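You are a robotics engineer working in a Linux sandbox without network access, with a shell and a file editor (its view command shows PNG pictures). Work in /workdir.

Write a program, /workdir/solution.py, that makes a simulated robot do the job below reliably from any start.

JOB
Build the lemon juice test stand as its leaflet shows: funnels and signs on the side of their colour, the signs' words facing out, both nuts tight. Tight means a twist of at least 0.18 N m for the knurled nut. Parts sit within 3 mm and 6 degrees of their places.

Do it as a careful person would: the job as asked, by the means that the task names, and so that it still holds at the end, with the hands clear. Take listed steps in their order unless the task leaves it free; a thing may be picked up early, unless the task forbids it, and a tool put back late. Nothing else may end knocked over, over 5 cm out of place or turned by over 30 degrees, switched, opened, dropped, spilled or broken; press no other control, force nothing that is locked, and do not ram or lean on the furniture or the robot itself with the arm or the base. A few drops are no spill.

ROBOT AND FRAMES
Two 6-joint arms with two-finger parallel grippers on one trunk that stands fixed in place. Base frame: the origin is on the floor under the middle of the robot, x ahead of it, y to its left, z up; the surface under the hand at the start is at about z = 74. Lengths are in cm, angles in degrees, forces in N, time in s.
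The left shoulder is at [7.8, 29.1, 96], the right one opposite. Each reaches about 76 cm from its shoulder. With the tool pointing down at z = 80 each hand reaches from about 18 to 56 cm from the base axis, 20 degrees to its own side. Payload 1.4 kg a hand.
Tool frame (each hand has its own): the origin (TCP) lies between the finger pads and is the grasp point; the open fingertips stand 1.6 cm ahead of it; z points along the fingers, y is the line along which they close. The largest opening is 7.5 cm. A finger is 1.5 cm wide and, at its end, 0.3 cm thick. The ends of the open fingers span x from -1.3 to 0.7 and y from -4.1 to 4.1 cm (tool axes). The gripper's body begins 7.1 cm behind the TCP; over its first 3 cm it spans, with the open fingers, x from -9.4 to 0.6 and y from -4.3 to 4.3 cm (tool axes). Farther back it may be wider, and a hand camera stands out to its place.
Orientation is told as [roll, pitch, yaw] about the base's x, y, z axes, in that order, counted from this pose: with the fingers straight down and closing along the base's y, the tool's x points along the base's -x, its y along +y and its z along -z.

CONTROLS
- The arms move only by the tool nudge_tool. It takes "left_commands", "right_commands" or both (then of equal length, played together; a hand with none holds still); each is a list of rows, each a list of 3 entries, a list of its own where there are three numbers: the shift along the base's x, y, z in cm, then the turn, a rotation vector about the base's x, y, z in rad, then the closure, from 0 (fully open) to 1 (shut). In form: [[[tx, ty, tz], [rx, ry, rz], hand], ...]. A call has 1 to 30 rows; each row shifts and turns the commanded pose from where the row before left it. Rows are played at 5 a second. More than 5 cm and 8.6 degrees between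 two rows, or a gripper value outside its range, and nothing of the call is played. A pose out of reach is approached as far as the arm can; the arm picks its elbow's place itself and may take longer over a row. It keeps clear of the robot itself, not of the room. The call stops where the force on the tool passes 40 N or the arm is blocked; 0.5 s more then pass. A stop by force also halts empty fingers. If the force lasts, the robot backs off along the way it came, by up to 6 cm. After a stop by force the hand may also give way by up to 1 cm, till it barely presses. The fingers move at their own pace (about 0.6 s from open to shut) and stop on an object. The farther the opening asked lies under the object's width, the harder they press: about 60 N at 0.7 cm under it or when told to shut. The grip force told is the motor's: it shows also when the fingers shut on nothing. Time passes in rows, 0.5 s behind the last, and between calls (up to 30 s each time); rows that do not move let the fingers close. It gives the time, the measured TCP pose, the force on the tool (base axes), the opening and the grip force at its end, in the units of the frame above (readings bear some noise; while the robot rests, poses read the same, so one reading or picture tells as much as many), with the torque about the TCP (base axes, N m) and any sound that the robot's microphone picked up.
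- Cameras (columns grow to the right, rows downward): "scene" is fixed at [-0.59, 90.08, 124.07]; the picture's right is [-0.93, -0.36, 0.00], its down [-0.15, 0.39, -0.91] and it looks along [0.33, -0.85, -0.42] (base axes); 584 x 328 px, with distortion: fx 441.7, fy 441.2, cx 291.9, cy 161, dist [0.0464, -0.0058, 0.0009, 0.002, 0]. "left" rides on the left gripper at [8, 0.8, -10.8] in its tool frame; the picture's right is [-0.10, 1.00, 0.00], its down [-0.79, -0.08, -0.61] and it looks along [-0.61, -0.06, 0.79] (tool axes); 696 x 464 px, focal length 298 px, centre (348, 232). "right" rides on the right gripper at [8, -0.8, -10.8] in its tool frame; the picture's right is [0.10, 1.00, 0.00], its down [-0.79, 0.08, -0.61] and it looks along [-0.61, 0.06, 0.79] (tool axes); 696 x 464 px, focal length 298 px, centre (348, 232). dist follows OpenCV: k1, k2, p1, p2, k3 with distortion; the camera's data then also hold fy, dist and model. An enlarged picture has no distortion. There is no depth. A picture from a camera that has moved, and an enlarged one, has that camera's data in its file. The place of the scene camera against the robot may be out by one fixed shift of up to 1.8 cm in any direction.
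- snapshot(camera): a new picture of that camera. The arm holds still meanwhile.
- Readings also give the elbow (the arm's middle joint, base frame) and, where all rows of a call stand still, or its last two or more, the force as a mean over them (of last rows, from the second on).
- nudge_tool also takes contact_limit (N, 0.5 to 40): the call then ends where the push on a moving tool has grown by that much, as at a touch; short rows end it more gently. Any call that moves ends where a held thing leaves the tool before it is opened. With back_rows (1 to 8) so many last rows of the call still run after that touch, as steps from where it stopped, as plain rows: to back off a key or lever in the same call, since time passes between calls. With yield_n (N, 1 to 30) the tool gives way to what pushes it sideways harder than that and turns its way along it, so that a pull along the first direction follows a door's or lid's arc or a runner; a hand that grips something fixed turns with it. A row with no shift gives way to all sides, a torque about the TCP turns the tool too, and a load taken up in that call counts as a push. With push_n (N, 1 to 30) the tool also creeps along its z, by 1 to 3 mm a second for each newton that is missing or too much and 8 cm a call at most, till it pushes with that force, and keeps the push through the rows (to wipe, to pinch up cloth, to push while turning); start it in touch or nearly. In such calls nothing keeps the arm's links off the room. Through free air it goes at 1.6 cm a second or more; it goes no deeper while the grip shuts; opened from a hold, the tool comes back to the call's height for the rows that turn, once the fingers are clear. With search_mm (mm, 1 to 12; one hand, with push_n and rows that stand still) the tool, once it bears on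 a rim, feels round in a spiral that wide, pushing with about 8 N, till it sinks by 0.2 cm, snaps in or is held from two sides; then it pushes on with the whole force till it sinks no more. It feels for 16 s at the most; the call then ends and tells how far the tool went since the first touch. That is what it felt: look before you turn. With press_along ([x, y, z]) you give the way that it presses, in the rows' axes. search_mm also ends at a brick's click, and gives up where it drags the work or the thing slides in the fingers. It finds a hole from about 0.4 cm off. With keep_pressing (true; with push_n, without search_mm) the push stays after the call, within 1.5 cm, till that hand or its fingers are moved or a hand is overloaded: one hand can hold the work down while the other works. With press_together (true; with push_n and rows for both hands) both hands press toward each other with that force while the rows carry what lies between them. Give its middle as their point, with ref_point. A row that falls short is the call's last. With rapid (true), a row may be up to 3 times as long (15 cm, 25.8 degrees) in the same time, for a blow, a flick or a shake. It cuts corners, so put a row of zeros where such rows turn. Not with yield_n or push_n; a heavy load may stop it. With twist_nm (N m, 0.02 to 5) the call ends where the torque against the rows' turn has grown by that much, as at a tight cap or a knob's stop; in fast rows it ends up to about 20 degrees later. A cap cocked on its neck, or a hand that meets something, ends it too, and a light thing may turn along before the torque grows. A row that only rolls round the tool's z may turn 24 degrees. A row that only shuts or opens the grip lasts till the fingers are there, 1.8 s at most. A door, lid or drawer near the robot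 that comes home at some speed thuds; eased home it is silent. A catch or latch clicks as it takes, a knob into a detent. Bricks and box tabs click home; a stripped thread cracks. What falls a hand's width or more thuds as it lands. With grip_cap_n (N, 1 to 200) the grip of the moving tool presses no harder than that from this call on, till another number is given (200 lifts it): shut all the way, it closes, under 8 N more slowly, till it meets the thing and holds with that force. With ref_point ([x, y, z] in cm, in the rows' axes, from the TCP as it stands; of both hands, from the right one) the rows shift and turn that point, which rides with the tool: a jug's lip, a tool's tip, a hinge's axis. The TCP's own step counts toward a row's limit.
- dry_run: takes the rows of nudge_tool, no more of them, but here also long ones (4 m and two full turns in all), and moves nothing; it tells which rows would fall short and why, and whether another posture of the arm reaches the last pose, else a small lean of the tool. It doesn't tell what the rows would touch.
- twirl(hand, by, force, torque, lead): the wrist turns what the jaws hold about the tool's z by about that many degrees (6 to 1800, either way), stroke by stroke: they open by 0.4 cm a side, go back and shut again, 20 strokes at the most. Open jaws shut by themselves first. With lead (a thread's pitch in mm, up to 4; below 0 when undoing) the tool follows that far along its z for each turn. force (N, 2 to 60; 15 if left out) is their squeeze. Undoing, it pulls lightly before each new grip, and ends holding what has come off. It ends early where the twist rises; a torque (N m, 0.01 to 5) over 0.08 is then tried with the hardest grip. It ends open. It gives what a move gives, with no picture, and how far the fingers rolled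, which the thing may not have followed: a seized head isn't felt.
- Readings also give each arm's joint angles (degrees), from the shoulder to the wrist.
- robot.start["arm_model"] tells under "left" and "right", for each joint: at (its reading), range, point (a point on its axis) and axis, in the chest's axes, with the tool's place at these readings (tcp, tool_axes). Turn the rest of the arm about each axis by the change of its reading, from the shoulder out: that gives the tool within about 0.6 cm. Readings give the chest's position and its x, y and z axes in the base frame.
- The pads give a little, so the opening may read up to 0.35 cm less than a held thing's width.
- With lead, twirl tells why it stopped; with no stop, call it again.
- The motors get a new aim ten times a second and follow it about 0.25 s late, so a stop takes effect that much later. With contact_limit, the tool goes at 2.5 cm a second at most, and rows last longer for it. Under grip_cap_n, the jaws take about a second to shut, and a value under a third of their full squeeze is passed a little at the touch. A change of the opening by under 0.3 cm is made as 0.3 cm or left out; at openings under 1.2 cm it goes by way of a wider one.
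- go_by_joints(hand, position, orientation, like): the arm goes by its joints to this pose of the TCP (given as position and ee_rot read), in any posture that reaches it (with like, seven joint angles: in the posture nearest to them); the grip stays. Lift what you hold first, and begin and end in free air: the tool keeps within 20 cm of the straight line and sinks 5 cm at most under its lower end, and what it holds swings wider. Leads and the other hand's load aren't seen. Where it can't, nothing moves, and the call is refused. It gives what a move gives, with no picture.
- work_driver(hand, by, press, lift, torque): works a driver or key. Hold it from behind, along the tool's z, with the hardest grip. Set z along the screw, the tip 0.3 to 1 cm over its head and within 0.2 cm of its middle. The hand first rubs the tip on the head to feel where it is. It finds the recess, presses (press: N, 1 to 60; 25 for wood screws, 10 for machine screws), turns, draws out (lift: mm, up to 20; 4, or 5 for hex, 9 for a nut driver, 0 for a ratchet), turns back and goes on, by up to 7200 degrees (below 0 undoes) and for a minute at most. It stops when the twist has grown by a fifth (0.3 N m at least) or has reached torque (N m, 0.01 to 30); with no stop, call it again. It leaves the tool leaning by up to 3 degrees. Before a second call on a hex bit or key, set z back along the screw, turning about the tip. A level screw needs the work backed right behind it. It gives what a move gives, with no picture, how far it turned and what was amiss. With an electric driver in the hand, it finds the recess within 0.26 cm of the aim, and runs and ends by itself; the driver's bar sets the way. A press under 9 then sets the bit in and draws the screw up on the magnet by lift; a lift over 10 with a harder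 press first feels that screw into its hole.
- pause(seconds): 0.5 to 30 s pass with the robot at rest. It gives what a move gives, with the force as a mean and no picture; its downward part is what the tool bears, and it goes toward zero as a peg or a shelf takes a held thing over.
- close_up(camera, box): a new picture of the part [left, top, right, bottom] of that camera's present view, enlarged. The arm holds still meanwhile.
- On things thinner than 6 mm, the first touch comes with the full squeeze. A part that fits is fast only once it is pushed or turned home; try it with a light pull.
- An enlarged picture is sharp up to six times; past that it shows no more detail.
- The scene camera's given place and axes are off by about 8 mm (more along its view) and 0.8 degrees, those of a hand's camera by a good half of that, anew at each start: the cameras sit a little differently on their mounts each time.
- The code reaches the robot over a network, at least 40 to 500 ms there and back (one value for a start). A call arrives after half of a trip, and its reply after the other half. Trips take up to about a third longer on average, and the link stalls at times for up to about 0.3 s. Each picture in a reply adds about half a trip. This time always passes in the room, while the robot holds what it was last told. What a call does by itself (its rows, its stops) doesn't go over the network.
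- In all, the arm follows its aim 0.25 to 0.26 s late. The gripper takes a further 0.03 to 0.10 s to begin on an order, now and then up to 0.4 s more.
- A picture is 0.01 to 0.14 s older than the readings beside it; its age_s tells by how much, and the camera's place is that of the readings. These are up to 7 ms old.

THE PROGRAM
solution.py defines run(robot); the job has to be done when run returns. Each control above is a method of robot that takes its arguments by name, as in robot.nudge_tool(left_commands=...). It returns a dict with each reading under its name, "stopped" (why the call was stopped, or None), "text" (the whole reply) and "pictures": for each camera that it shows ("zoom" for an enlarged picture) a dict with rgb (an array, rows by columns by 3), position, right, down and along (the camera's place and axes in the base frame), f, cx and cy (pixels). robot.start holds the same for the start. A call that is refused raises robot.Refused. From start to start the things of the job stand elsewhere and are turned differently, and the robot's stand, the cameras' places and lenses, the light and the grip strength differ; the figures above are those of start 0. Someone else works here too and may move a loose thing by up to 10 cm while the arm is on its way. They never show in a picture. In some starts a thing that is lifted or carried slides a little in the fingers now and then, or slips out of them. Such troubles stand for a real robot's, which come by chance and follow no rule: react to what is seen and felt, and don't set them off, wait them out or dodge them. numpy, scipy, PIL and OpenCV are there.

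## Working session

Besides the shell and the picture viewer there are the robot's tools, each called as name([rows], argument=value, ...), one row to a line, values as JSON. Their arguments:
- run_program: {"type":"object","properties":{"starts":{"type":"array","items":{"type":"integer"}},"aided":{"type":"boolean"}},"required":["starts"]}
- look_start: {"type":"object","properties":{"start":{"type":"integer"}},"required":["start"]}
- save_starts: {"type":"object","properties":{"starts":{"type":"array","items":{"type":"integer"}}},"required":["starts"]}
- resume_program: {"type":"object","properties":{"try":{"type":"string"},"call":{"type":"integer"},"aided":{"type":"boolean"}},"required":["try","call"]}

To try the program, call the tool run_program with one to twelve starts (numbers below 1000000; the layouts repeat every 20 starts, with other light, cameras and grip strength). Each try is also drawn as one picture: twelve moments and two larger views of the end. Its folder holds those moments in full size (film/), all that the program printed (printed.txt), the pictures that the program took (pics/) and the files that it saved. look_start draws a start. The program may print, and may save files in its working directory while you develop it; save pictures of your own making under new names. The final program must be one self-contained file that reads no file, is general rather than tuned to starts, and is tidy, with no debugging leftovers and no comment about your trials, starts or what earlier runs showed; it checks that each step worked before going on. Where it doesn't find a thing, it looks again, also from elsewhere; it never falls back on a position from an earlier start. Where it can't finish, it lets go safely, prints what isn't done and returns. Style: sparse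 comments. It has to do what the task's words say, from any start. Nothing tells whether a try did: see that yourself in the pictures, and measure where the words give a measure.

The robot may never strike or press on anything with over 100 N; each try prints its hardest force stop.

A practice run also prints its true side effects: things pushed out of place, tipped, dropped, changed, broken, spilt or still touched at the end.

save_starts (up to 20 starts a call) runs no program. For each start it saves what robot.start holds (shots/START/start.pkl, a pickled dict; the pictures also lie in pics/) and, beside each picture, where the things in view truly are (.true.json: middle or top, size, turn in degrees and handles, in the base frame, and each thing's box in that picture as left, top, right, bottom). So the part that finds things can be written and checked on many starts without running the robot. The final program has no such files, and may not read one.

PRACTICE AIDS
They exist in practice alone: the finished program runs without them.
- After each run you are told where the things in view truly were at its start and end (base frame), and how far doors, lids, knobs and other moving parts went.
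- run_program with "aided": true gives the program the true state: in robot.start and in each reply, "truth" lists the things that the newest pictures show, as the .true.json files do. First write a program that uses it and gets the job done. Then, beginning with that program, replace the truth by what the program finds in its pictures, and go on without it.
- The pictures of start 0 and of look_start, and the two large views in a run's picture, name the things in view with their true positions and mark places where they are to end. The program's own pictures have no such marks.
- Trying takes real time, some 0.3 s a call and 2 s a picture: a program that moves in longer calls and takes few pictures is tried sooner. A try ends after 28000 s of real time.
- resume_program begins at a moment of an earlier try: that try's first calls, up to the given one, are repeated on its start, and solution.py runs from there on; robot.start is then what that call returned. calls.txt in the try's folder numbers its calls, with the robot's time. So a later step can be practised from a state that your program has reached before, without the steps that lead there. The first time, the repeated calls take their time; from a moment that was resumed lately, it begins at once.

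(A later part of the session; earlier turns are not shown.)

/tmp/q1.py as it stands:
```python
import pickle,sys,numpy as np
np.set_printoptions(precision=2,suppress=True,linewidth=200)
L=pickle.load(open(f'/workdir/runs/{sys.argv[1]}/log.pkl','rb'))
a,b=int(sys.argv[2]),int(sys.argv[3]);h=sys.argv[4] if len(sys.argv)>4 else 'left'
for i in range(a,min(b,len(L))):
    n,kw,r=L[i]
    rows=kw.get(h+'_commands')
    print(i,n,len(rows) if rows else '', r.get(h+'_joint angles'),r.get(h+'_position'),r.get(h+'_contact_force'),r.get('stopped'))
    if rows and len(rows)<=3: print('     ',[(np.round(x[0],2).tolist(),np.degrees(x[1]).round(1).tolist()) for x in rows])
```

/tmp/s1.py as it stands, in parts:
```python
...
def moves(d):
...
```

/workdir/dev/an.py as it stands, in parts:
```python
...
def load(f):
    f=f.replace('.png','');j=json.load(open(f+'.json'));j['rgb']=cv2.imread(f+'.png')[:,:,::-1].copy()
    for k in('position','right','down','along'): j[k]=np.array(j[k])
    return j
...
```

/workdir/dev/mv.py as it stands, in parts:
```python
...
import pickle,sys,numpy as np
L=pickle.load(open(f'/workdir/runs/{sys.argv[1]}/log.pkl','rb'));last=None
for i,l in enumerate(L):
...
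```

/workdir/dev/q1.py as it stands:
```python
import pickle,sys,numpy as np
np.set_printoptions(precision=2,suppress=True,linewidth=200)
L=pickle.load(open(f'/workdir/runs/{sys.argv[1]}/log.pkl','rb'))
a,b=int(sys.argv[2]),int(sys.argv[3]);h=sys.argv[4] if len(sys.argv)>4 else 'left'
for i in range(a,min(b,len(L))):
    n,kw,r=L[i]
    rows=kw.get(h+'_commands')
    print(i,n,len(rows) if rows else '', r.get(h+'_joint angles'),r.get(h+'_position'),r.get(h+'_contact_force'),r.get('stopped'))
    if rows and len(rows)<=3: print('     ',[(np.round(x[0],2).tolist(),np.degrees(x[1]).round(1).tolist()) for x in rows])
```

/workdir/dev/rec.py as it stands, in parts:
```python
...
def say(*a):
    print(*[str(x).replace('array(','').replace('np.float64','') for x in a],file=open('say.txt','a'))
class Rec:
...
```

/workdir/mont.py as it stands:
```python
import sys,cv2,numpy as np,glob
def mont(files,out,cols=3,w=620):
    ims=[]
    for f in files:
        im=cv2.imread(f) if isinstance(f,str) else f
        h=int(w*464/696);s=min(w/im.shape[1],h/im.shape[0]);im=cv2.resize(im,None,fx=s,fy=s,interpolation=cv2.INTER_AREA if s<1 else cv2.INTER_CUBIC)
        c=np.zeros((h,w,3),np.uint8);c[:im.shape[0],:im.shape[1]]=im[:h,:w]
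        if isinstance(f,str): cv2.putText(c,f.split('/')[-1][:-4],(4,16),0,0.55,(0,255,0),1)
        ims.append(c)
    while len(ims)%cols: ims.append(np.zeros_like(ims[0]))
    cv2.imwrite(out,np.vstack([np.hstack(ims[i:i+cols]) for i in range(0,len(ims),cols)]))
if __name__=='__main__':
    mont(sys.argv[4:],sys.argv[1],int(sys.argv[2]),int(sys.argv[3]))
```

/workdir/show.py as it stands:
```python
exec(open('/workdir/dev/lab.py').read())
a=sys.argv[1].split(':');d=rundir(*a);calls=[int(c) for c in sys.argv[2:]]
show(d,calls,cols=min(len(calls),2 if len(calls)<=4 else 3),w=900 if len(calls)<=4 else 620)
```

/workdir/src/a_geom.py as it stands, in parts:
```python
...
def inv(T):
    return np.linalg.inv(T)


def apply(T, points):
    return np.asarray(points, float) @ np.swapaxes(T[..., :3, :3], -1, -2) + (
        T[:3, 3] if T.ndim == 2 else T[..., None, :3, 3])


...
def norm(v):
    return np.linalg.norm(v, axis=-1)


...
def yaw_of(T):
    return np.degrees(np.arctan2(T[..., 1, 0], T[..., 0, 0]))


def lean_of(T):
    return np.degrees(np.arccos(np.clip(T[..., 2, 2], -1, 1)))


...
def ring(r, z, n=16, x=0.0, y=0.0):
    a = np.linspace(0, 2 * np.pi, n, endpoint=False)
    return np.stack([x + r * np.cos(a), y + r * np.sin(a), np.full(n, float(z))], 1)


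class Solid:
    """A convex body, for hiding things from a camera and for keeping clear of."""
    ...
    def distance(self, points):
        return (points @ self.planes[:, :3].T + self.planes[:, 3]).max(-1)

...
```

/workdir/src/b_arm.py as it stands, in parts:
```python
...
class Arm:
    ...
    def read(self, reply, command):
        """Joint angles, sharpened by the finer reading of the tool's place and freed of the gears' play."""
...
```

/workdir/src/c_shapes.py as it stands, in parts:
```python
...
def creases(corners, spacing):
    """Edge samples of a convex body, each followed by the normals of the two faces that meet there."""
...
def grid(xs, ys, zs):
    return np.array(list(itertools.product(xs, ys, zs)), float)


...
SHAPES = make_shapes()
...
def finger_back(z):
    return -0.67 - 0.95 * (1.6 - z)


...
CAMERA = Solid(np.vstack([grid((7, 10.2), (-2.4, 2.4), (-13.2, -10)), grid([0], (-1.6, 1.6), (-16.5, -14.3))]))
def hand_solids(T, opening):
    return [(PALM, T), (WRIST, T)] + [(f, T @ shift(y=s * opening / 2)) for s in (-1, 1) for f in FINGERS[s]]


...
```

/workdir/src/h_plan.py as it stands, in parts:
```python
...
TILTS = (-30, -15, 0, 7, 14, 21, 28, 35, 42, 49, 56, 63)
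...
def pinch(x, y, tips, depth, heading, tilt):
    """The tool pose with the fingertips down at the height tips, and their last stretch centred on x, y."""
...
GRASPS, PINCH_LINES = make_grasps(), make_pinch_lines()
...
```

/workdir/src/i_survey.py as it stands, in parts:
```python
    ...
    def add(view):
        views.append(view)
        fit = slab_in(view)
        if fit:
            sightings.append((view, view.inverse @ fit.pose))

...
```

View /workdir/v/a.png

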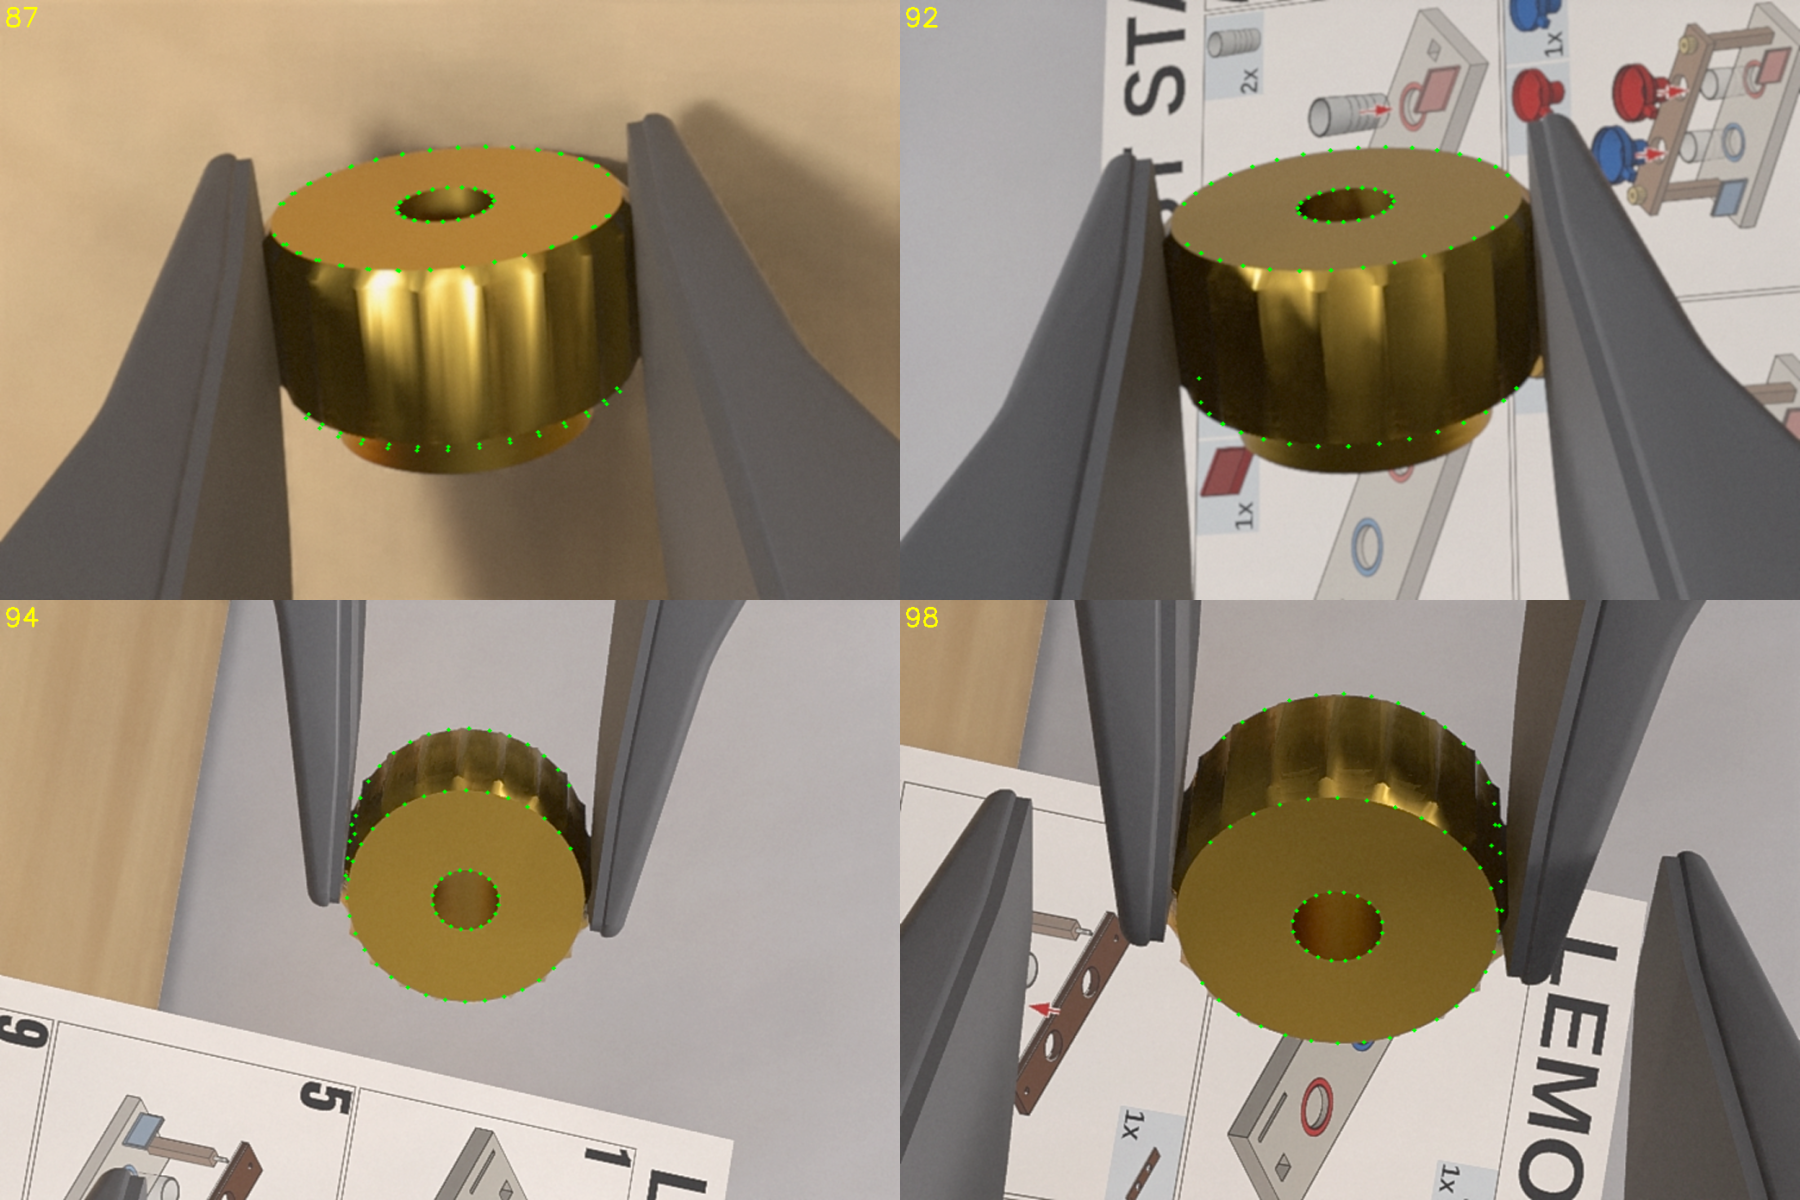

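```bash
cd /workdir && printf 'def run(robot):\n    r=robot.snapshot(camera="scene")\n    print([(t["name"],t["centre"],t["yaw"],t["tilt"]) for t in r["truth"] if "holder" in t["name"] or "sign" in t["name"]])\n' > solution.py; python3 /tmp/q1.py 042_start61 105 122 right | grep -v "^     "|cut -c1-170; sed -n 75,125p runs/042_start61/calls.txt | cut -c1-100 | head -5
```

```text
105 nudge_tool  [34.9, -25.5, 0.0, 147.0, -12.5, 80.7, 98.2] [32.11, -3.26, 105.24] [2.5, 3.4, -0.4] None
106 nudge_tool 26 [-30.2, 21.2, 0.0, 122.1, 38.9, 88.6, 0.6] [28.39, -42.52, 80.71] [0.3, 0.4, 2.8] None
107 close_up  None None None None
108 nudge_tool 10 [-30.4, 27.1, 0.0, 124.3, 30.6, 88.1, -0.7] [28.49, -42.61, 76.99] [0.7, 0.6, 2.6] None
109 nudge_tool 1 [-30.4, 27.1, 0.0, 124.3, 30.6, 88.3, -0.6] [28.48, -42.64, 77.01] [1.5, -0.1, -1.1] None
110 nudge_tool 3 [-30.4, 27.1, 0.0, 124.3, 29.9, 88.3, -0.6] [28.73, -42.79, 76.96] [0.6, -0.3, -0.8] None
111 nudge_tool 1 [-30.4, 27.1, 0.0, 124.3, 29.9, 88.2, -0.6] [28.72, -42.78, 76.96] [0.4, 0.0, 0.3] None
112 close_up  None None None None
113 nudge_tool 9 [-30.3, 20.0, 0.0, 122.0, 39.0, 88.2, -0.6] [28.73, -42.76, 81.28] [1.0, 2.0, -3.3] None
114 close_up  None None None None
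115 nudge_tool 30 [-3.7, 23.5, 0.0, 85.6, 42.6, 83.3, 19.2] [51.34, -29.57, 94.95] [-7.5, 0.5, -2.8] None
116 nudge_tool 30 [44.5, 57.5, 0.0, 77.6, -39.6, 74.0, 55.9] [48.72, 23.31, 92.4] [-6.0, -5.3, 2.3] None
117 nudge_tool 15 [62.6, 80.9, 0.0, 67.8, -75.1, 70.2, 70.3] [28.44, 33.97, 87.04] [-3.9, -7.7, 4.9] None
118 nudge_tool 1 [62.6, 81.1, 0.0, 67.1, -75.8, 70.2, 70.4] [28.44, 34.01, 87.52] [-2.4, -5.4, 4.5] None
119 nudge_tool 11 [61.2, 77.3, 0.0, 80.7, -85.5, 68.9, 71.0] [27.93, 30.26, 86.42] [2.7, 5.7, -5.4] None
120 nudge_tool 30 [9.5, 22.0, 0.0, 88.6, 23.3, 83.2, 13.5] [55.9, -18.62, 97.91] [8.0, 2.4, 1.3] None
121 nudge_tool 14 [-16.1, -5.4, 0.0, 92.5, 79.7, 90.1, -16.2] [29.73, -38.18, 105.17] [4.2, 0.9, 2.5] None
75 184.7 s close_up
76 187.8 s nudge_tool
77 188.0 s close_up
78 221.7 s nudge_tool
79 221.8 s close_up
```

resume_program(try="042_start61", call=105, aided=true)

```text
start 61: the program ran to its end; ended at 306 s after 1 calls; force stops 0; side effects: none; picture: runs/043_start61/film.png
truly, at the start (base frame, cm): marble slab middle [44.3, -4.1, 75.1], turned -87.0 degrees; funnel bridge middle [28.2, -7.0, 74.6], turned -89.0 degrees; square post middle [49.5, 25.7, 81.4], turned -102.0 degrees; test glass middle [56.4, -1.3, 77.8], turned 109.0 degrees; blue sign middle [42.1, 19.1, 77.7], turned -102.0 degrees; blue funnel middle [55.5, -44.3, 76.7], turned 89.0 degrees; pip sieve middle [38.8, -25.3, 75.6], turned -91.0 degrees; reamer cone middle [25.4, -30.7, 76.7], turned -48.0 degrees; square post middle [47.9, 18.7, 81.4], turned -102.0 degrees; test glass middle [48.9, 37.4, 77.8], turned -65.0 degrees; red sign middle [44.0, 27.7, 77.7], turned -102.0 degrees; red funnel middle [50.8, -26.5, 76.7], turned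 85.0 degrees; pip sieve middle [41.3, -38.9, 75.6], turned -85.0 degrees; reamer cone middle [28.9, -43.0, 76.7], turned -43.0 degrees; knurled nut middle [55.3, 7.1, 74.8], turned 172.0 degrees; knurled nut middle [33.4, 12.8, 74.8], turned 47.0 degrees
truly, at the end (base frame, cm): marble slab middle [44.3, -4.1, 75.1], turned -87.0 degrees; funnel bridge middle [28.2, -7.0, 74.6], turned -89.0 degrees; square post middle [49.5, 25.7, 81.4], turned -102.0 degrees; test glass middle [56.4, -1.3, 77.8], turned 109.0 degrees; blue sign middle [42.1, 19.1, 77.7], turned -102.0 degrees; blue funnel middle [55.5, -44.3, 76.7], turned 89.0 degrees; pip sieve middle [38.8, -25.3, 75.6], turned -91.0 degrees; square post middle [47.9, 18.7, 81.4], turned -102.0 degrees; test glass middle [48.9, 37.4, 77.8], turned -65.0 degrees; red sign middle [44.0, 27.7, 77.7], turned -102.0 degrees; red funnel middle [50.8, -26.5, 76.7], turned 85.0 degrees; pip sieve middle [41.3, -38.9, 75.6], turned -85.0 degrees; knurled nut middle [51.1, 50.9, 74.8], turned -20.0 degrees; knurled nut middle [33.4, 12.8, 74.8], turned 47.0 degrees; post holder middle [46.0, 22.8, 75.2], turned -102.0 degrees; right fridge door middle [30.6, 79.8, 122.4], turned to 0.0 degrees (shut 0.0, open 100.0)
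truly, parts that move: right fridge door turns from 0 (shut) to 100 (open) degrees: 0 at the start, 0 to 0 on the way, 0 at the end
[('blue sign', [42.1, 19.1, 77.7], -102.0, 0), ('red sign', [44.0, 27.7, 77.7], -102.0, 0)]
```

```bash
cd /workdir && f(){ awk "/^$2/,/^$3/" runs/042_start$1/say.txt | cut -c1-170 | grep -av "like\|^    see \|CHECK\|^CK" | head -$4; echo; }; f 62 "FOUND 75" "RESCUE" 14; f 61 "FOUND 246" "TUMBLE" 52;  f 61 "FOUND 686" "    found" 28
```

```text
FOUND 75 nut [ 35.19 -38.55  75.23] 178 177 True true ([36.6, -38.1, 74.8], 180, 47.0)
190.7 75 nut [('pick', 'right', 168, [ 35.17, -38.54])), ('air', 'left', 0, [31.07, -0.8 ])), ('seat', 'left', 0, [34. , 33.5]))]
    came [-0.15  0.16 -0.1   0.28  0.42  0.45]
     trim 1 [-0.02  0.09 -0.09  0.13  0.09  0.36]
    width 2.35
    held nut 0.62 0.6 59 [-0.11 -0.03  0.09 -0.08 -1.36  0.1 ] 
    held nut 0.63 0.64 59 [-0.02 -0.    0.03 -0.01 -0.3   0.01] 
223.3 84 nut [('air', 'left', 0, [31.07, -0.8 ])), ('seat', 'left', 0, [34. , 33.5]))]
    held nut 0.65 0.65 59 [-0.03  0.    0.03 -0.05 -0.22  0.01] 
    offered 0.83 0.66 76 [ 0.1   0.36 -0.19  0.73  0.06  2.81]
    came [-0.1   0.07  0.21 -0.21 -0.5  -0.02]
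    offered 0.89 0.83 70 [-0.14 -0.05  0.09  0.33  0.04  0.51]
    came [ 0.   -0.08 -0.08  0.13  0.08  0.25]
    offered 0.91 0.89 71 [ 0.02 -0.01  0.09  0.14  0.02  0.26]

FOUND 246 sieve [54.94  2.15 75.87] 154 89 True true ([53.9, 2.6, 75.7], 153, -90.0)
700.5 246 sieve [('pick', 'left', 90, [55.61,  2.16])), ('air', 'right', 21, [37.91,  0.95])), ('seat', 'right', 21, [ 41.5, -39.5]))]
    came [ 0.19  0.41 -0.28 -0.3   0.36  0.57]
     trim 3 [-0.3   0.37 -1.48  1.22  3.25 -1.28]
    sank [-0.02  0.11 -0.36  0.23  2.27 -1.22]
    sank [ 0.02  0.12 -0.31  0.18  2.29 -1.2 ]
    width 0.0
    TROUBLE the fingers missed the sieve
738.0 259 sieve [('pick', 'left', 90, [54.99,  2.38])), ('air', 'right', 21, [37.91,  0.95])), ('seat', 'right', 21, [ 41.5, -39.5]))]
    came [ 0.08  0.29 -0.3  -0.19  0.11  0.33]
     trim 3 [-0.51  0.23 -1.6   1.46  3.38 -1.47]
    sank [-0.12 -0.05 -0.24  0.23  2.14 -1.39]
    sank [-0.1  -0.04 -0.21  0.2   2.1  -1.34]
    width 0.0
    TROUBLE the fingers missed the sieve
765.7 272 sieve [('pick', 'right', 90, [55.38,  2.46])), ('air', 'left', 21, [31.7 , -0.85])), ('seat', 'left', 21, [38.5, 40. ]))]
    came [-0.01 -0.23  0.   -0.01 -0.23 -0.38]
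     trim 1 [-0.03  0.08  0.16  0.75 -0.4   0.36]
    width 0.2
    held sieve 0.85 0.75 56 [-0.   -0.31  0.57  3.43 -0.92 -3.11] SLID
    held sieve 0.7 0.51 80 [ 0.03  0.44  0.16 -4.8   0.28  2.24] SLID
800.1 283 sieve [('air', 'left', 21, [31.7 , -0.85])), ('seat', 'left', 21, [38.5, 40. ]))]
    held sieve 0.71 0.64 103 [-0.02  0.02  0.06 -0.33 -0.26  0.2 ] 
    offered 0.79 0.67 161 [-0.68 -0.66 -0.32 -1.24  0.62 -1.54]
    came [ 0.13  0.5  -0.17  0.01  0.16  0.33]
    offered 0.75 0.64 154 [ 0.05 -0.02  0.05 -0.39 -0.13 -0.04]
    came [ 0.12  0.46 -0.19  0.27  0.26  0.5 ]
    offered 0.75 0.62 147 [-0.04 -0.05 -0.   -0.21 -0.   -0.06]
    came [ 0.42  0.33  0.07 -0.05  0.06  0.72]
    width 1.26
    held sieve 0.74 0.66 126 [-0.   -0.01  0.03  0.04 -0.61 -0.69] 
833.0 297 sieve [('seat', 'left', 21, [38.5, 40. ]))]
    held sieve 0.78 0.71 125 [-0.    0.    0.01 -0.07 -0.05  0.07] 
    set [-0.21 -0.41 -0.07  0.01  0.09 -0.71]
RESCUE sieve ok 5 ([37.5, 39.7, 75.6], 0, -72.0)
857.4 307 blue funnel [('pick', 'right', 35, [ 55.02, -44.7 ])), ('seat', 'right', 35, [ 43., -41.]))]
    came [-0.16  0.02 -0.03  0.22  0.32  0.01]
     trim 2 [ 0.    0.    0.06  0.3  -0.12  0.17]
    width 0.0
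    TROUBLE the fingers missed the blue funnel
878.3 317 blue funnel [('pick', 'right', 14, [ 55.23, -44.94])), ('seat', 'right', 14, [ 38.5, -47. ]))]
    TROUBLE the blue funnel is not where it was
    found again blue funnel 1.22 [ 58.9  -42.78  76.93] 59
    TRUE [('funnel bridge', [28.2, -7.0, 74.6], -89.0, 0), ('blue funnel', [59.0, -42.5, 76.4], 91.0, 59), ('red funnel', [50.8, -26.5, 76.7], 85.0, 0)]
916.2 332 blue funnel [('pick', 'right', 63, [ 56.98, -44.09])), ('seat', 'right', 63, [ 59.5, -47. ]))]
    came [-0.3  -0.11 -0.17 -0.29  0.51 -0.38]
     trim 3 [-0.12  0.05 -0.25  0.36  0.15 -0.19]
    sank [-0.1   0.07 -0.26  0.35  0.09 -0.2 ]
    sank [-0.03  0.08 -0.05  0.34 -0.15 -0.2 ]
    width 0.4
    held blue funnel 0.64 0.45 92 [-0.17 -0.27 -0.25  1.71 -0.77 -2.52] 
    held blue funnel 0.66 0.48 92 [-0.01 -0.   -0.    0.06 -0.17 -0.1 ] 

FOUND 686 glass [ 61.57 -11.75  76.01] 87 -35 True true ([60.8, -11.3, 76.0], 88, 133.0)
1868.9 686 glass [('pick', 'right', 73, [63.81, -8.69])), ('air', 'left', 21, [39.52, -2.26])), ('seat', 'left', 21, [35.5, 28. ]))]
    came [-0.1  -0.33 -0.01 -0.08  0.29 -0.68]
     trim 3 [-0.02  0.01 -0.17  1.42  0.53 -0.08]
    sank [ 0.02  0.09 -0.06  1.51  0.41 -0.03]
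    width 3.98
    held glass 0.72 0.56 137 [-0.25 -0.05 -0.4   0.28 -0.91  0.19] 
    held glass 0.76 0.67 137 [ 0.   -0.01 -0.01  0.04 -0.06  0.04] 
1907.2 699 glass [('air', 'left', 21, [39.94, -1.77])), ('seat', 'left', 21, [35.5, 28. ]))]
    held glass 0.79 0.69 137 [-0.   -0.01  0.02  0.06  0.13  0.08] 
    offered 0.77 0.68 153 [-0.12 -0.07 -0.35 -0.35 -0.04 -0.57]
    came [ 0.02  0.12  0.11  0.11 -0.25  0.15]
    offered 0.74 0.64 145 [-0.09  0.12  0.01 -0.21 -0.13 -0.22]
    came [ 0.04  0.01  0.06 -0.35  0.01  0.04]
    offered 0.73 0.65 144 [-0.05  0.05 -0.    0.04 -0.    0.07]
    came [ 0.03 -0.13 -0.02 -0.08  0.16 -0.21]
    width 4.16
    held glass 0.66 0.53 128 [ 0.06  0.01 -0.17  0.01  0.09 -0.07] 
1944.1 713 glass [('seat', 'left', 21, [35.5, 28. ]))]
    held glass 0.63 0.43 128 [ 0.02  0.   -0.01 -0.01  0.07  0.01] 
    set [ 2.45 -0.32  0.91 -0.45 -4.72 -0.19]
    TROUBLE the glass has not stayed where it was put
    found again glass 1.13 [40.89 26.6  75.9 ] 88
```

```bash
cd /workdir && python3 /tmp/q1.py 042_start61 246 258 left |cut -c1-200; python3 /tmp/q1.py 042_start61 307 319 right |cut -c1-200; python3 show.py 42:61 $(cd runs/042_start61; ls p30[7-9].png p31?.png p24[7-9].png| tr -d 'p.ng')
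```

```text
246 nudge_tool 30 [37.5, 36.6, 0.0, 104.8, -3.9, 109.2, -28.8] [50.24, 5.48, 82.65] [5.3, -4.7, -2.1] None
247 nudge_tool 14 [44.8, 44.2, 0.0, 128.6, -54.0, 109.9, -69.3] [46.51, 3.17, 79.57] [-2.1, 3.4, 3.5] None
248 close_up  None None None None
249 nudge_tool 11 [42.2, 49.5, 0.0, 120.8, -50.4, 105.5, -71.2] [49.25, 2.21, 77.61] [-3.5, 2.1, 3.8] None
250 nudge_tool 1 [42.5, 49.4, 0.0, 120.8, -50.4, 105.7, -71.1] [49.14, 2.03, 77.67] [-0.5, -0.1, -0.6] None
      [([0.05, -0.46, 1.86], [-1.8, -2.2, 0.8])]
251 nudge_tool 3 [42.4, 49.4, 0.0, 120.8, -51.6, 107.2, -71.0] [49.5, 2.36, 78.21] [0.6, 0.5, -2.4] None
      [([0.1, 0.11, 0.16], [-0.0, -0.5, 0.5]), ([0.85, 0.47, 1.67], [-1.6, -4.3, 3.2]), ([-0.85, -0.47, -1.67], [1.6, 4.3, -3.2])]
252 nudge_tool 3 [42.4, 49.4, 0.0, 120.9, -52.5, 108.2, -71.0] [49.71, 2.55, 78.56] [1.2, -1.4, -3.6] None
      [([0.29, 0.21, 0.52], [-0.4, -1.4, 1.2]), ([0.7, 0.29, 1.49], [-1.7, -3.7, 2.5]), ([-0.7, -0.29, -1.49], [1.7, 3.7, -2.5])]
253 nudge_tool 3 [42.4, 49.4, 0.0, 120.8, -53.5, 107.8, -71.0] [49.81, 2.23, 78.89] [-0.6, 0.3, -2.7] None
      [([0.16, 0.01, 0.33], [-0.4, -0.8, 0.4]), ([0.36, -1.2, 1.18], [-3.4, -2.2, -2.3]), ([-0.36, 1.2, -1.18], [3.4, 2.2, 2.3])]
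254 nudge_tool 5 [42.4, 50.8, 0.0, 120.8, -53.4, 107.8, -71.1] [49.47, 2.53, 77.66] [-1.8, 1.4, 3.1] None
255 nudge_tool 5 [42.5, 50.9, 0.0, 120.8, -53.5, 107.8, -71.1] [49.44, 2.52, 77.62] [-1.2, 1.1, 3.8] None
256 nudge_tool 1 [42.4, 51.0, 0.0, 120.8, -53.4, 107.8, -71.1] [49.43, 2.54, 77.53] [-1.0, 0.3, 3.4] None
      [([0.0, 0.0, 0.0], [0.0, 0.0, 0.0])]
257 nudge_tool 1 [42.4, 51.0, 0.0, 120.8, -53.4, 107.8, -71.1] [49.43, 2.55, 77.52] [-0.9, 0.3, 3.3] None
      [([0.0, 0.0, 0.0], [0.0, 0.0, 0.0])]
307 nudge_tool  [-16.3, -4.8, 0.0, 91.4, 80.0, 90.3, -16.2] [29.98, -38.38, 105.38] [-2.2, 1.7, -2.3] None
308 nudge_tool 18 [-17.9, 44.5, 0.0, 81.9, 21.0, 79.4, -11.1] [57.16, -44.22, 82.68] [-7.0, 2.2, 1.5] None
309 close_up  None None None None
310 nudge_tool 10 [-17.1, 53.2, 0.0, 74.2, 19.8, 79.7, -11.5] [59.76, -44.34, 79.26] [-9.4, 2.7, 1.2] None
311 nudge_tool 1 [-17.1, 53.1, 0.0, 74.3, 19.8, 79.5, -11.5] [59.76, -44.29, 79.35] [-0.7, 0.4, -0.9] None
      [([-0.45, 0.18, 1.36], [0.2, -0.1, 1.2])]
312 nudge_tool 3 [-17.1, 53.0, 0.0, 74.3, 20.2, 79.6, -11.5] [59.57, -44.2, 79.29] [0.3, -0.6, 0.2] None
      [([-0.06, 0.02, -0.03], [0.0, 0.2, -0.0]), ([-1.3, 0.39, -0.54], [1.0, 3.3, 0.0]), ([1.3, -0.39, 0.54], [-1.0, -3.3, -0.0])]
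313 nudge_tool 3 [-17.1, 53.0, 0.0, 74.3, 20.2, 79.9, -11.5] [59.58, -44.29, 79.25] [0.6, -0.4, -0.3] None
      [([-0.01, -0.03, -0.0], [-0.1, 0.0, -0.1]), ([-0.13, -0.54, -0.05], [-1.5, 0.5, -1.0]), ([0.13, 0.54, 0.05], [1.5, -0.5, 1.0])]
314 nudge_tool 1 [-17.0, 53.0, 0.0, 74.3, 20.2, 79.9, -11.5] [59.59, -44.27, 79.27] [1.9, -0.4, 0.3] None
      [([0.0, 0.0, 0.0], [0.0, 0.0, 0.0])]
315 nudge_tool 1 [-17.0, 53.0, 0.0, 74.2, 20.3, 79.9, -11.5] [59.6, -44.26, 79.27] [-1.0, -0.5, -0.7] None
      [([0.0, 0.0, 0.0], [0.0, 0.0, 0.0])]
316 nudge_tool 9 [-18.1, 44.9, 0.0, 81.0, 21.6, 79.3, -12.4] [57.27, -44.45, 82.71] [7.9, -2.8, -2.4] None
317 nudge_tool 11 [-13.2, 49.7, 0.0, 65.0, 54.2, 82.5, -25.0] [52.45, -40.51, 83.87] [-10.6, 1.9, -0.6] None
318 close_up  None None None None
```

View /workdir/v/a.png

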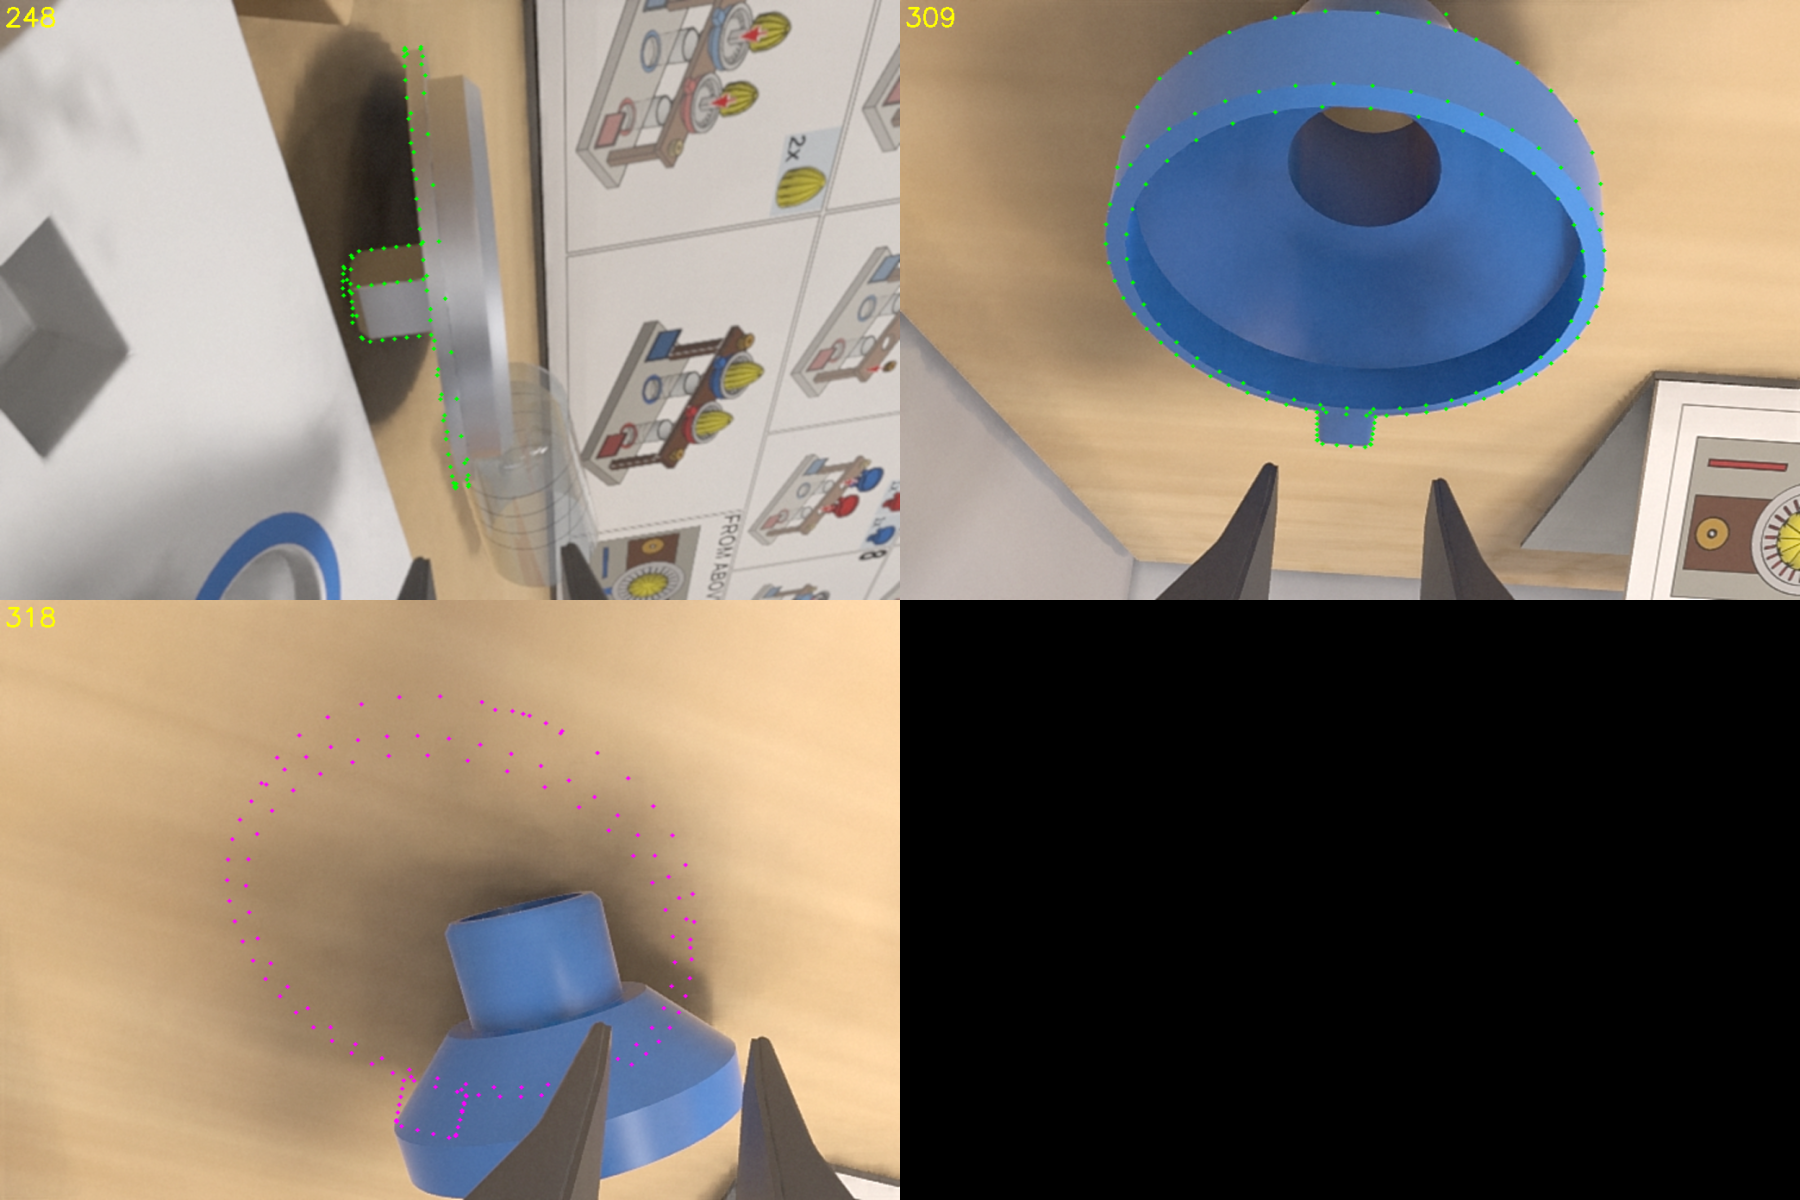

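```bash
cd /workdir && grep -a "SLID\|DROP" runs/03[5-9]*/say.txt runs/040*/say.txt | sed 's/runs\///;s/\/say.txt//' | cut -c1-130 | head -50
cat > /tmp/g1.py <<'E'
exec(open('/workdir/dev/lab.py').read())
for kind,G in GRASPS.items():
    S=SHAPES[kind];P=[S.edges[:,:3],S.creases[:,:3]]+[ring(r0+(r1-r0)*t,z0+(z1-z0)*t,72) for r0,z0,r1,z1 in S.flanks for t in np.linspace(0,1,8)]
    if kind=='sieve':P+=[ring(r,0.4,40) for r in (1,2,3)]
    P=np.vstack(P);bad={}
    for g in G:
        d=[min(s.distance(apply(inv(T),P)).min() for s,T in hand_solids(g.pose,w)+[(CAMERA,g.pose)]) for w in (g.opening,g.width)]
        if d[0]<0.2 or d[1]<-0.12:
            bad.setdefault((g.width,round(180-lean_of(g.pose)),round(d[0],1),round(d[1],1)),[]).append(round(yaw_of(g.pose)))
    print(kind,len(G),sum(map(len,bad.values())),[(k,v[:3],len(v)) for k,v in bad.items()][:24])
E
python3 /tmp/g1.py | sed 's/np.float64//g'
```

```text
040_start41:    held blue funnel 0.7 0.48 165 [-0.04 -0.05  0.26  2.41 -1.06  3.05] SLID
040_start43:    held red sign 0.99 0.97 66 [ 0.01  0.15 -0.04 -2.69 -0.36 -1.79] SLID
040_start44:    held red sign 0.95 0.9 55 [ 0.03 -0.04  0.36 -0.57 -2.44 -0.05] SLID
040_start44:    held blue funnel 0.69 0.41 140 [-0.14  0.18 -0.12 -1.32 -0.39  1.96] SLID
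040_start45:    held red sign 0.89 0.18 76 [ 0.2   0.03 -0.2   0.1   0.42 -0.8 ] SLID
040_start45:    held red sign 0.99 0.98 68 [ 0.29  0.07 -0.11 -0.95  1.13 -1.15] SLID
040_start45:    held red sign 0.95 0.87 46 [-0.03  0.    0.02  0.04 -0.84 -0.03] SLID
040_start45:    held post 0.82 0.69 65 [ 1.1   0.13  1.02 -1.38  2.31 -0.3 ] SLID
040_start45:    DROP [58.88 -1.59 92.87]
040_start46:    held glass 0.67 0.48 132 [ 0.06 -0.05 -0.04  0.34 -1.27 -0.17] SLID
040_start46:    DROP [49.83 -5.62 86.7 ]
040_start47:    held post 0.82 0.63 44 [ 0.   -0.05 -0.2   0.43  3.99  0.72] SLID
040_start47:    held post 0.81 0.77 69 [-0.01 -0.07  0.13  1.22  3.26  1.07] SLID
040_start47:    held blue funnel 0.62 0.47 61 [-0.07 -0.13  0.06 -0.27  0.33 -0.88] SLID
040_start48:    held glass 0.75 0.53 111 [-0.08 -0.   -0.04  0.11 -1.93 -0.04] SLID
040_start48:    DROP [72.2  31.94 85.48]
040_start48:    DROP [ 33.96 -13.69  78.83]
040_start48:    held blue funnel 0.84 0.7 106 [-0.08 -0.12 -0.1   1.14 -0.1  -1.12] SLID
040_start48:    held cone 0.89 0.73 103 [ 0.01  0.01  0.21 -3.    4.19 -1.87] SLID
040_start50:    held glass 0.7 0.52 98 [-0.04  0.03  0.19 -0.99 -0.03  0.47] SLID
040_start52:    held blue funnel 0.78 0.58 153 [-0.45 -0.22 -0.27  1.29 -0.3  -0.77] SLID
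040_start52:    held blue funnel 0.79 0.57 156 [ 0.41 -0.34 -0.    2.38 -0.16 -3.8 ] SLID
040_start54:    held post 0.86 0.56 68 [0.24 0.01 1.23 0.03 0.17 0.83] SLID
040_start55:    held glass 0.81 0.72 83 [ 0.17 -0.01 -0.2   0.08  2.31 -0.09] SLID
040_start55:    held red funnel 0.69 0.6 67 [-0.04  0.01 -0.13 -0.04 -0.91 -0.09] SLID
sign 72 0 []
glass 360 0 []
post 48 0 []
bridge 20 20 [((6.9, 0, (-0.1), (-0.2)), [-90, 90], 2), ((6.9, 7, (0.1), (-0.1)), [-90, 90], 2), ((6.9, 14, (0.1), (-0.0)), [-90, 90], 2), ((6.9, 21, (0.1), (-0.0)), [-90, 90], 2), ((6.9, 28, (0.2), (-0.0)), [-90, 90], 2), ((6.9, 35, (0.2), (-0.0)), [-90, 90], 2), ((6.9, 42, (0.1), (-0.0)), [-90, 90], 2), ((6.9, 49, (0.1), (-0.0)), [-90, 90], 2), ((6.9, 56, (0.1), (-0.0)), [-90, 90], 2), ((6.9, 63, (0.0), (-0.1)), [-90, 90], 2)]
nut 288 0 []
funnel 480 49 [((0.45, 30, (0.1), (-0.2)), [-135, 45, -120], 26), ((0.45, 30, (0.0), (-0.2)), [60, -105, 105], 12), ((1.4, 30, (-0.2), (-0.2)), [-90], 1), ((1.4, 15, (-0.2), (-0.2)), [-90], 1), ((1.4, 0, (-0.2), (-0.2)), [-90], 1), ((1.4, 7, (0.1), (-0.1)), [-90], 1), ((1.4, 14, (0.2), (0.0)), [-90], 1), ((1.4, 30, (0.1), (-0.1)), [90], 1), ((1.4, 15, (0.1), (0.0)), [90], 1), ((1.4, 42, (0.2), (-0.0)), [90], 1), ((1.4, 49, (0.1), (-0.1)), [90], 1), ((1.4, 56, (-0.1), (-0.2)), [90], 1), ((1.4, 63, (-0.1), (-0.2)), [90], 1)]
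sieve 48 0 []
cone 144 0 []
```

```bash
cd /workdir && cat > /tmp/g1.py <<'E'
exec(open('/workdir/dev/lab.py').read())
P=np.vstack([ring(4.25,z,360) for z in (4.2,4.8,5.4)])
for h in (90,270):
  for y in (-5.4,-5.7,-5.9):
    out=[]
    for t in TILTS:
        g=pinch(0,y,4.0,1.4,h,t)
        d=[min(s.distance(apply(inv(g),P)).min() for s,T in [(s,T) for s,T in hand_solids(np.eye(4),w)] for s in [Solid(apply(T,s.corners))]) for w in (3.2,1.4)]
        tab=grid([0],np.arange(-6.1,-4.2,.05),np.arange(4.34,5.33,.05));p=apply(inv(g),tab);ins=(p[:,0]<0.6)&(p[:,0]>finger_back(p[:,2]))&(p[:,2]<1.6)
        out.append(f'{t}:{d[0]:.2f}/{d[1]:.2f}/{ins.sum()*.0025:.1f}')
    print(h,y,' '.join(out))
E
python3 /tmp/g1.py; grep -ah "funnel \[" runs/039*/say.txt runs/040*/say.txt | cut -c1-120 | awk '{$1="";$2="";print}' | grep "pick" | cut -c1-100 | head -30; grep -a -A6 "funnel \[('pick" runs/040*/say.txt | grep -a width | awk '{print $NF}' | tr '\n' ' '
```

```text
90 -5.4 -30:-0.18/-0.26/1.8 -15:-0.23/-0.22/1.7 0:-0.20/-0.18/1.8 7:0.06/-0.11/1.7 14:0.16/-0.01/1.6 21:0.26/0.09/1.5 28:0.32/0.16/1.5 35:0.36/0.20/1.4 42:0.37/0.22/1.4 49:0.36/0.20/1.4 56:0.30/0.14/1.5 63:0.23/0.06/1.6
90 -5.7 -30:-0.06/-0.18/1.7 -15:-0.15/-0.23/1.5 0:-0.13/-0.18/1.8 7:0.24/0.09/1.4 14:0.36/0.23/1.3 21:0.47/0.33/1.3 28:0.55/0.42/1.2 35:0.59/0.48/1.2 42:0.61/0.49/1.2 49:0.55/0.43/1.2 56:0.53/0.40/1.3 63:0.45/0.32/1.4
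90 -5.9 -30:-0.14/-0.09/1.6 -15:-0.07/-0.20/1.4 0:-0.01/-0.18/1.6 7:0.36/0.24/1.2 14:0.50/0.39/1.1 21:0.62/0.51/1.1 28:0.71/0.60/1.0 35:0.76/0.66/1.0 42:0.78/0.69/1.0 49:0.72/0.61/1.1 56:0.67/0.58/1.1 63:0.60/0.49/1.3
270 -5.4 -30:-0.13/-0.18/1.9 -15:0.13/-0.03/1.9 0:0.66/0.55/1.4 7:0.36/0.21/1.6 14:0.36/0.20/1.6 21:0.32/0.17/1.5 28:0.28/0.11/1.4 35:0.22/0.05/1.4 42:0.13/-0.03/1.4 49:0.03/-0.12/1.4 56:-0.08/-0.23/1.5 63:-0.12/-0.26/1.5
270 -5.7 -30:-0.05/-0.11/1.9 -15:0.26/0.15/1.7 0:0.91/0.85/1.1 7:0.60/0.48/1.3 14:0.58/0.47/1.3 21:0.55/0.42/1.2 28:0.49/0.36/1.2 35:0.40/0.27/1.2 42:0.30/0.17/1.2 49:0.19/0.05/1.2 56:0.05/-0.07/1.2 63:-0.12/-0.08/1.3
270 -5.9 -30:0.08/-0.11/1.9 -15:0.41/0.26/1.5 0:1.08/1.05/0.8 7:0.77/0.68/1.1 14:0.74/0.65/1.1 21:0.70/0.60/1.0 28:0.63/0.52/1.0 35:0.53/0.42/1.0 42:0.43/0.31/1.0 49:0.29/0.18/1.0 56:0.15/0.03/1.0 63:-0.05/-0.16/1.2
  red funnel [('pick', 'right', 35, [ 51.52, -12.96])), ('seat', 'right', 35, [47.44, 3.34]))]
  blue funnel [('pick', 'right', 15, [ 61.84, -26. ])), ('table', 'right', 15, [26.5, -8.5])), ('pic
  blue funnel [('table', 'right', 14, [26.5, -8.5])), ('pick', 'left', 35, [26.5, -8.5])), ('seat', 
  blue funnel [('pick', 'left', 35, [26.48, -8.48])), ('seat', 'left', 35, [48.04, 13.86]))]
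  red funnel [('pick', 'right', 49, [ 65.09, -28.9 ])), ('seat', 'right', 49, [57.52, 6.1 ]))]
  blue funnel [('pick', 'right', 56, [ 71.72, -44.34])), ('seat', 'right', 56, [55.81, -4.27]))]
  blue funnel [('pick', 'right', 56, [ 72.1 , -44.28])), ('seat', 'right', 56, [55.81, -4.27]))]
  red funnel [('pick', 'right', 56, [ 66.77, -22.82])), ('seat', 'right', 56, [61.9, 8.3]))]
  red funnel [('pick', 'right', 56, [ 66.79, -22.71])), ('seat', 'right', 56, [61.9, 8.3]))]
  blue funnel [('pick', 'right', 42, [ 67.65, -36.09])), ('seat', 'right', 42, [62.59, -1.98]))]
  red funnel [('pick', 'right', 15, [ 50.53, -26.71])), ('seat', 'right', 15, [46.23, -9.65]))]
  blue funnel [('pick', 'right', 35, [ 55.17, -44.74])), ('seat', 'right', 35, [45.79, 0.73]))]
  red funnel [('pick', 'right', 35, [ 49.87, -21.17])), ('seat', 'right', 35, [50.74, -4.55]))]
  blue funnel [('pick', 'right', 35, [ 60.15, -40.67])), ('seat', 'right', 35, [50.21, 5.81]))]
  blue funnel [('pick', 'right', 42, [ 60.11, -40.78])), ('seat', 'right', 42, [50.21, 5.81]))]
  red funnel [('pick', 'right', 49, [ 56.49, -20.8 ])), ('seat', 'right', 49, [57.59, -0.35]))]
  blue funnel [('pick', 'right', 63, [ 76.77, -32.78])), ('seat', 'right', 63, [54.69, 9.57]))]
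  red funnel [('pick', 'right', 35, [ 62.16, -14.89])), ('table', 'right', 35, [35., 12.])), ('pick'
  red funnel [('table', 'right', 34, [35., 12.])), ('pick', 'left', 7, [35., 12.])), ('seat', 'left'
  red funnel [('pick', 'left', 14, [35.32, 12.4 ])), ('seat', 'left', 14, [49.68, 13.7 ]))]
  blue funnel [('pick', 'right', 35, [ 62.21, -29.82])), ('table', 'right', 35, [36.5, 0. ])), ('pic
  blue funnel [('table', 'right', 34, [36.5, 0. ])), ('pick', 'left', 28, [36.5, 0. ])), ('seat', 'l
  blue funnel [('pick', 'left', 28, [36.71, 0.14])), ('seat', 'left', 28, [51.4 , 3.55]))]
  red funnel [('pick', 'right', 35, [56.43, -9.83])), ('table', 'right', 35, [35., 0.])), ('pick', '
  red funnel [('table', 'right', 35, [35., 0.])), ('pick', 'left', 35, [35., 0.])), ('seat', 'left',
  red funnel [('pick', 'left', 35, [35.15, 0.02])), ('seat', 'left', 35, [54.39, 7.38]))]
  blue funnel [('pick', 'right', 63, [ 63.73, -22.3 ])), ('seat', 'right', 63, [55.35, 17.81]))]
  blue funnel [('pick', 'right', 63, [ 64.33, -22.75])), ('seat', 'right', 63, [55.35, 17.81]))]
  blue funnel [('pick', 'right', 35, [ 64.4 , -22.84])), ('table', 'right', 35, [35., 18.])), ('pick
  blue funnel [('table', 'right', 35, [ 42.5, -10.5])), ('pick', 'left', 35, [ 42.5, -10.5])), ('sea
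0.43 0.2 1.32 0.33 0.24 0.42 1.33 0.29 1.33 0.34 1.33 1.33 1.3 1.35 1.33 0.53 1.33 0.42 1.33 0.26 1.35 
```

```bash
cd /workdir && cat > dev/moves.py <<'E'
"""things that moved while not held: python3 dev/moves.py RUN..."""
import pickle,sys,glob,numpy as np
for r in sys.argv[1:]:
  for d in sorted(glob.glob(f'/workdir/runs/{int(r):03d}_start*')):
    try: L=pickle.load(open(d+'/log.pkl','rb'))
    except Exception: continue
    T0={};out=[];seen=set()
    for i,l in enumerate(L):
        if l and l[2].get('truth'):
            for t in l[2]['truth']:
                if 'centre' not in t: continue
                c=np.array(t['centre']);K=T0.setdefault(t['name'],[])
                if i<45:
                    if all(np.linalg.norm(c-k[0])>1 for k in K): K.append((c,t.get('yaw')))
                elif K:
                    k=min(K,key=lambda k:np.linalg.norm(c-k[0]));dd=np.linalg.norm(c-k[0]);key=(t['name'],tuple(k[0]))
                    if dd>2.5 and abs(c[2]-k[0][2])<0.06 and key not in seen and dd<11: seen.add(key);out.append((i,t['name'],round(dd,1),round((t['yaw']-k[1]+180)%360-180)))
    print(d[-11:],str(out).replace('np.float64',''))
E
python3 dev/moves.py 39 40 42
```

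```text
039_start20 []
039_start22 [(298, 'knurled nut', (8.6), -7)]
039_start31 []
039_start33 []
040_start41 [(109, 'test glass', (9.9), 0)]
040_start43 []
040_start44 [(548, 'funnel bridge', (6.0), -46)]
040_start45 []
040_start46 []
040_start47 []
040_start48 []
040_start50 [(106, 'test glass', (9.6), 4)]
040_start52 [(937, 'reamer cone', (10.2), 170)]
040_start55 []
042_start61 [(120, 'blue sign', (8.3), -40), (120, 'square post', (8.2), -40), (122, 'post holder', (10.6), -40), (201, 'reamer cone', (2.7), -83), (342, 'blue funnel', (3.9), 1)]
042_start62 [(310, 'reamer cone', (7.4), -150), (315, 'pip sieve', (5.3), -8)]
```

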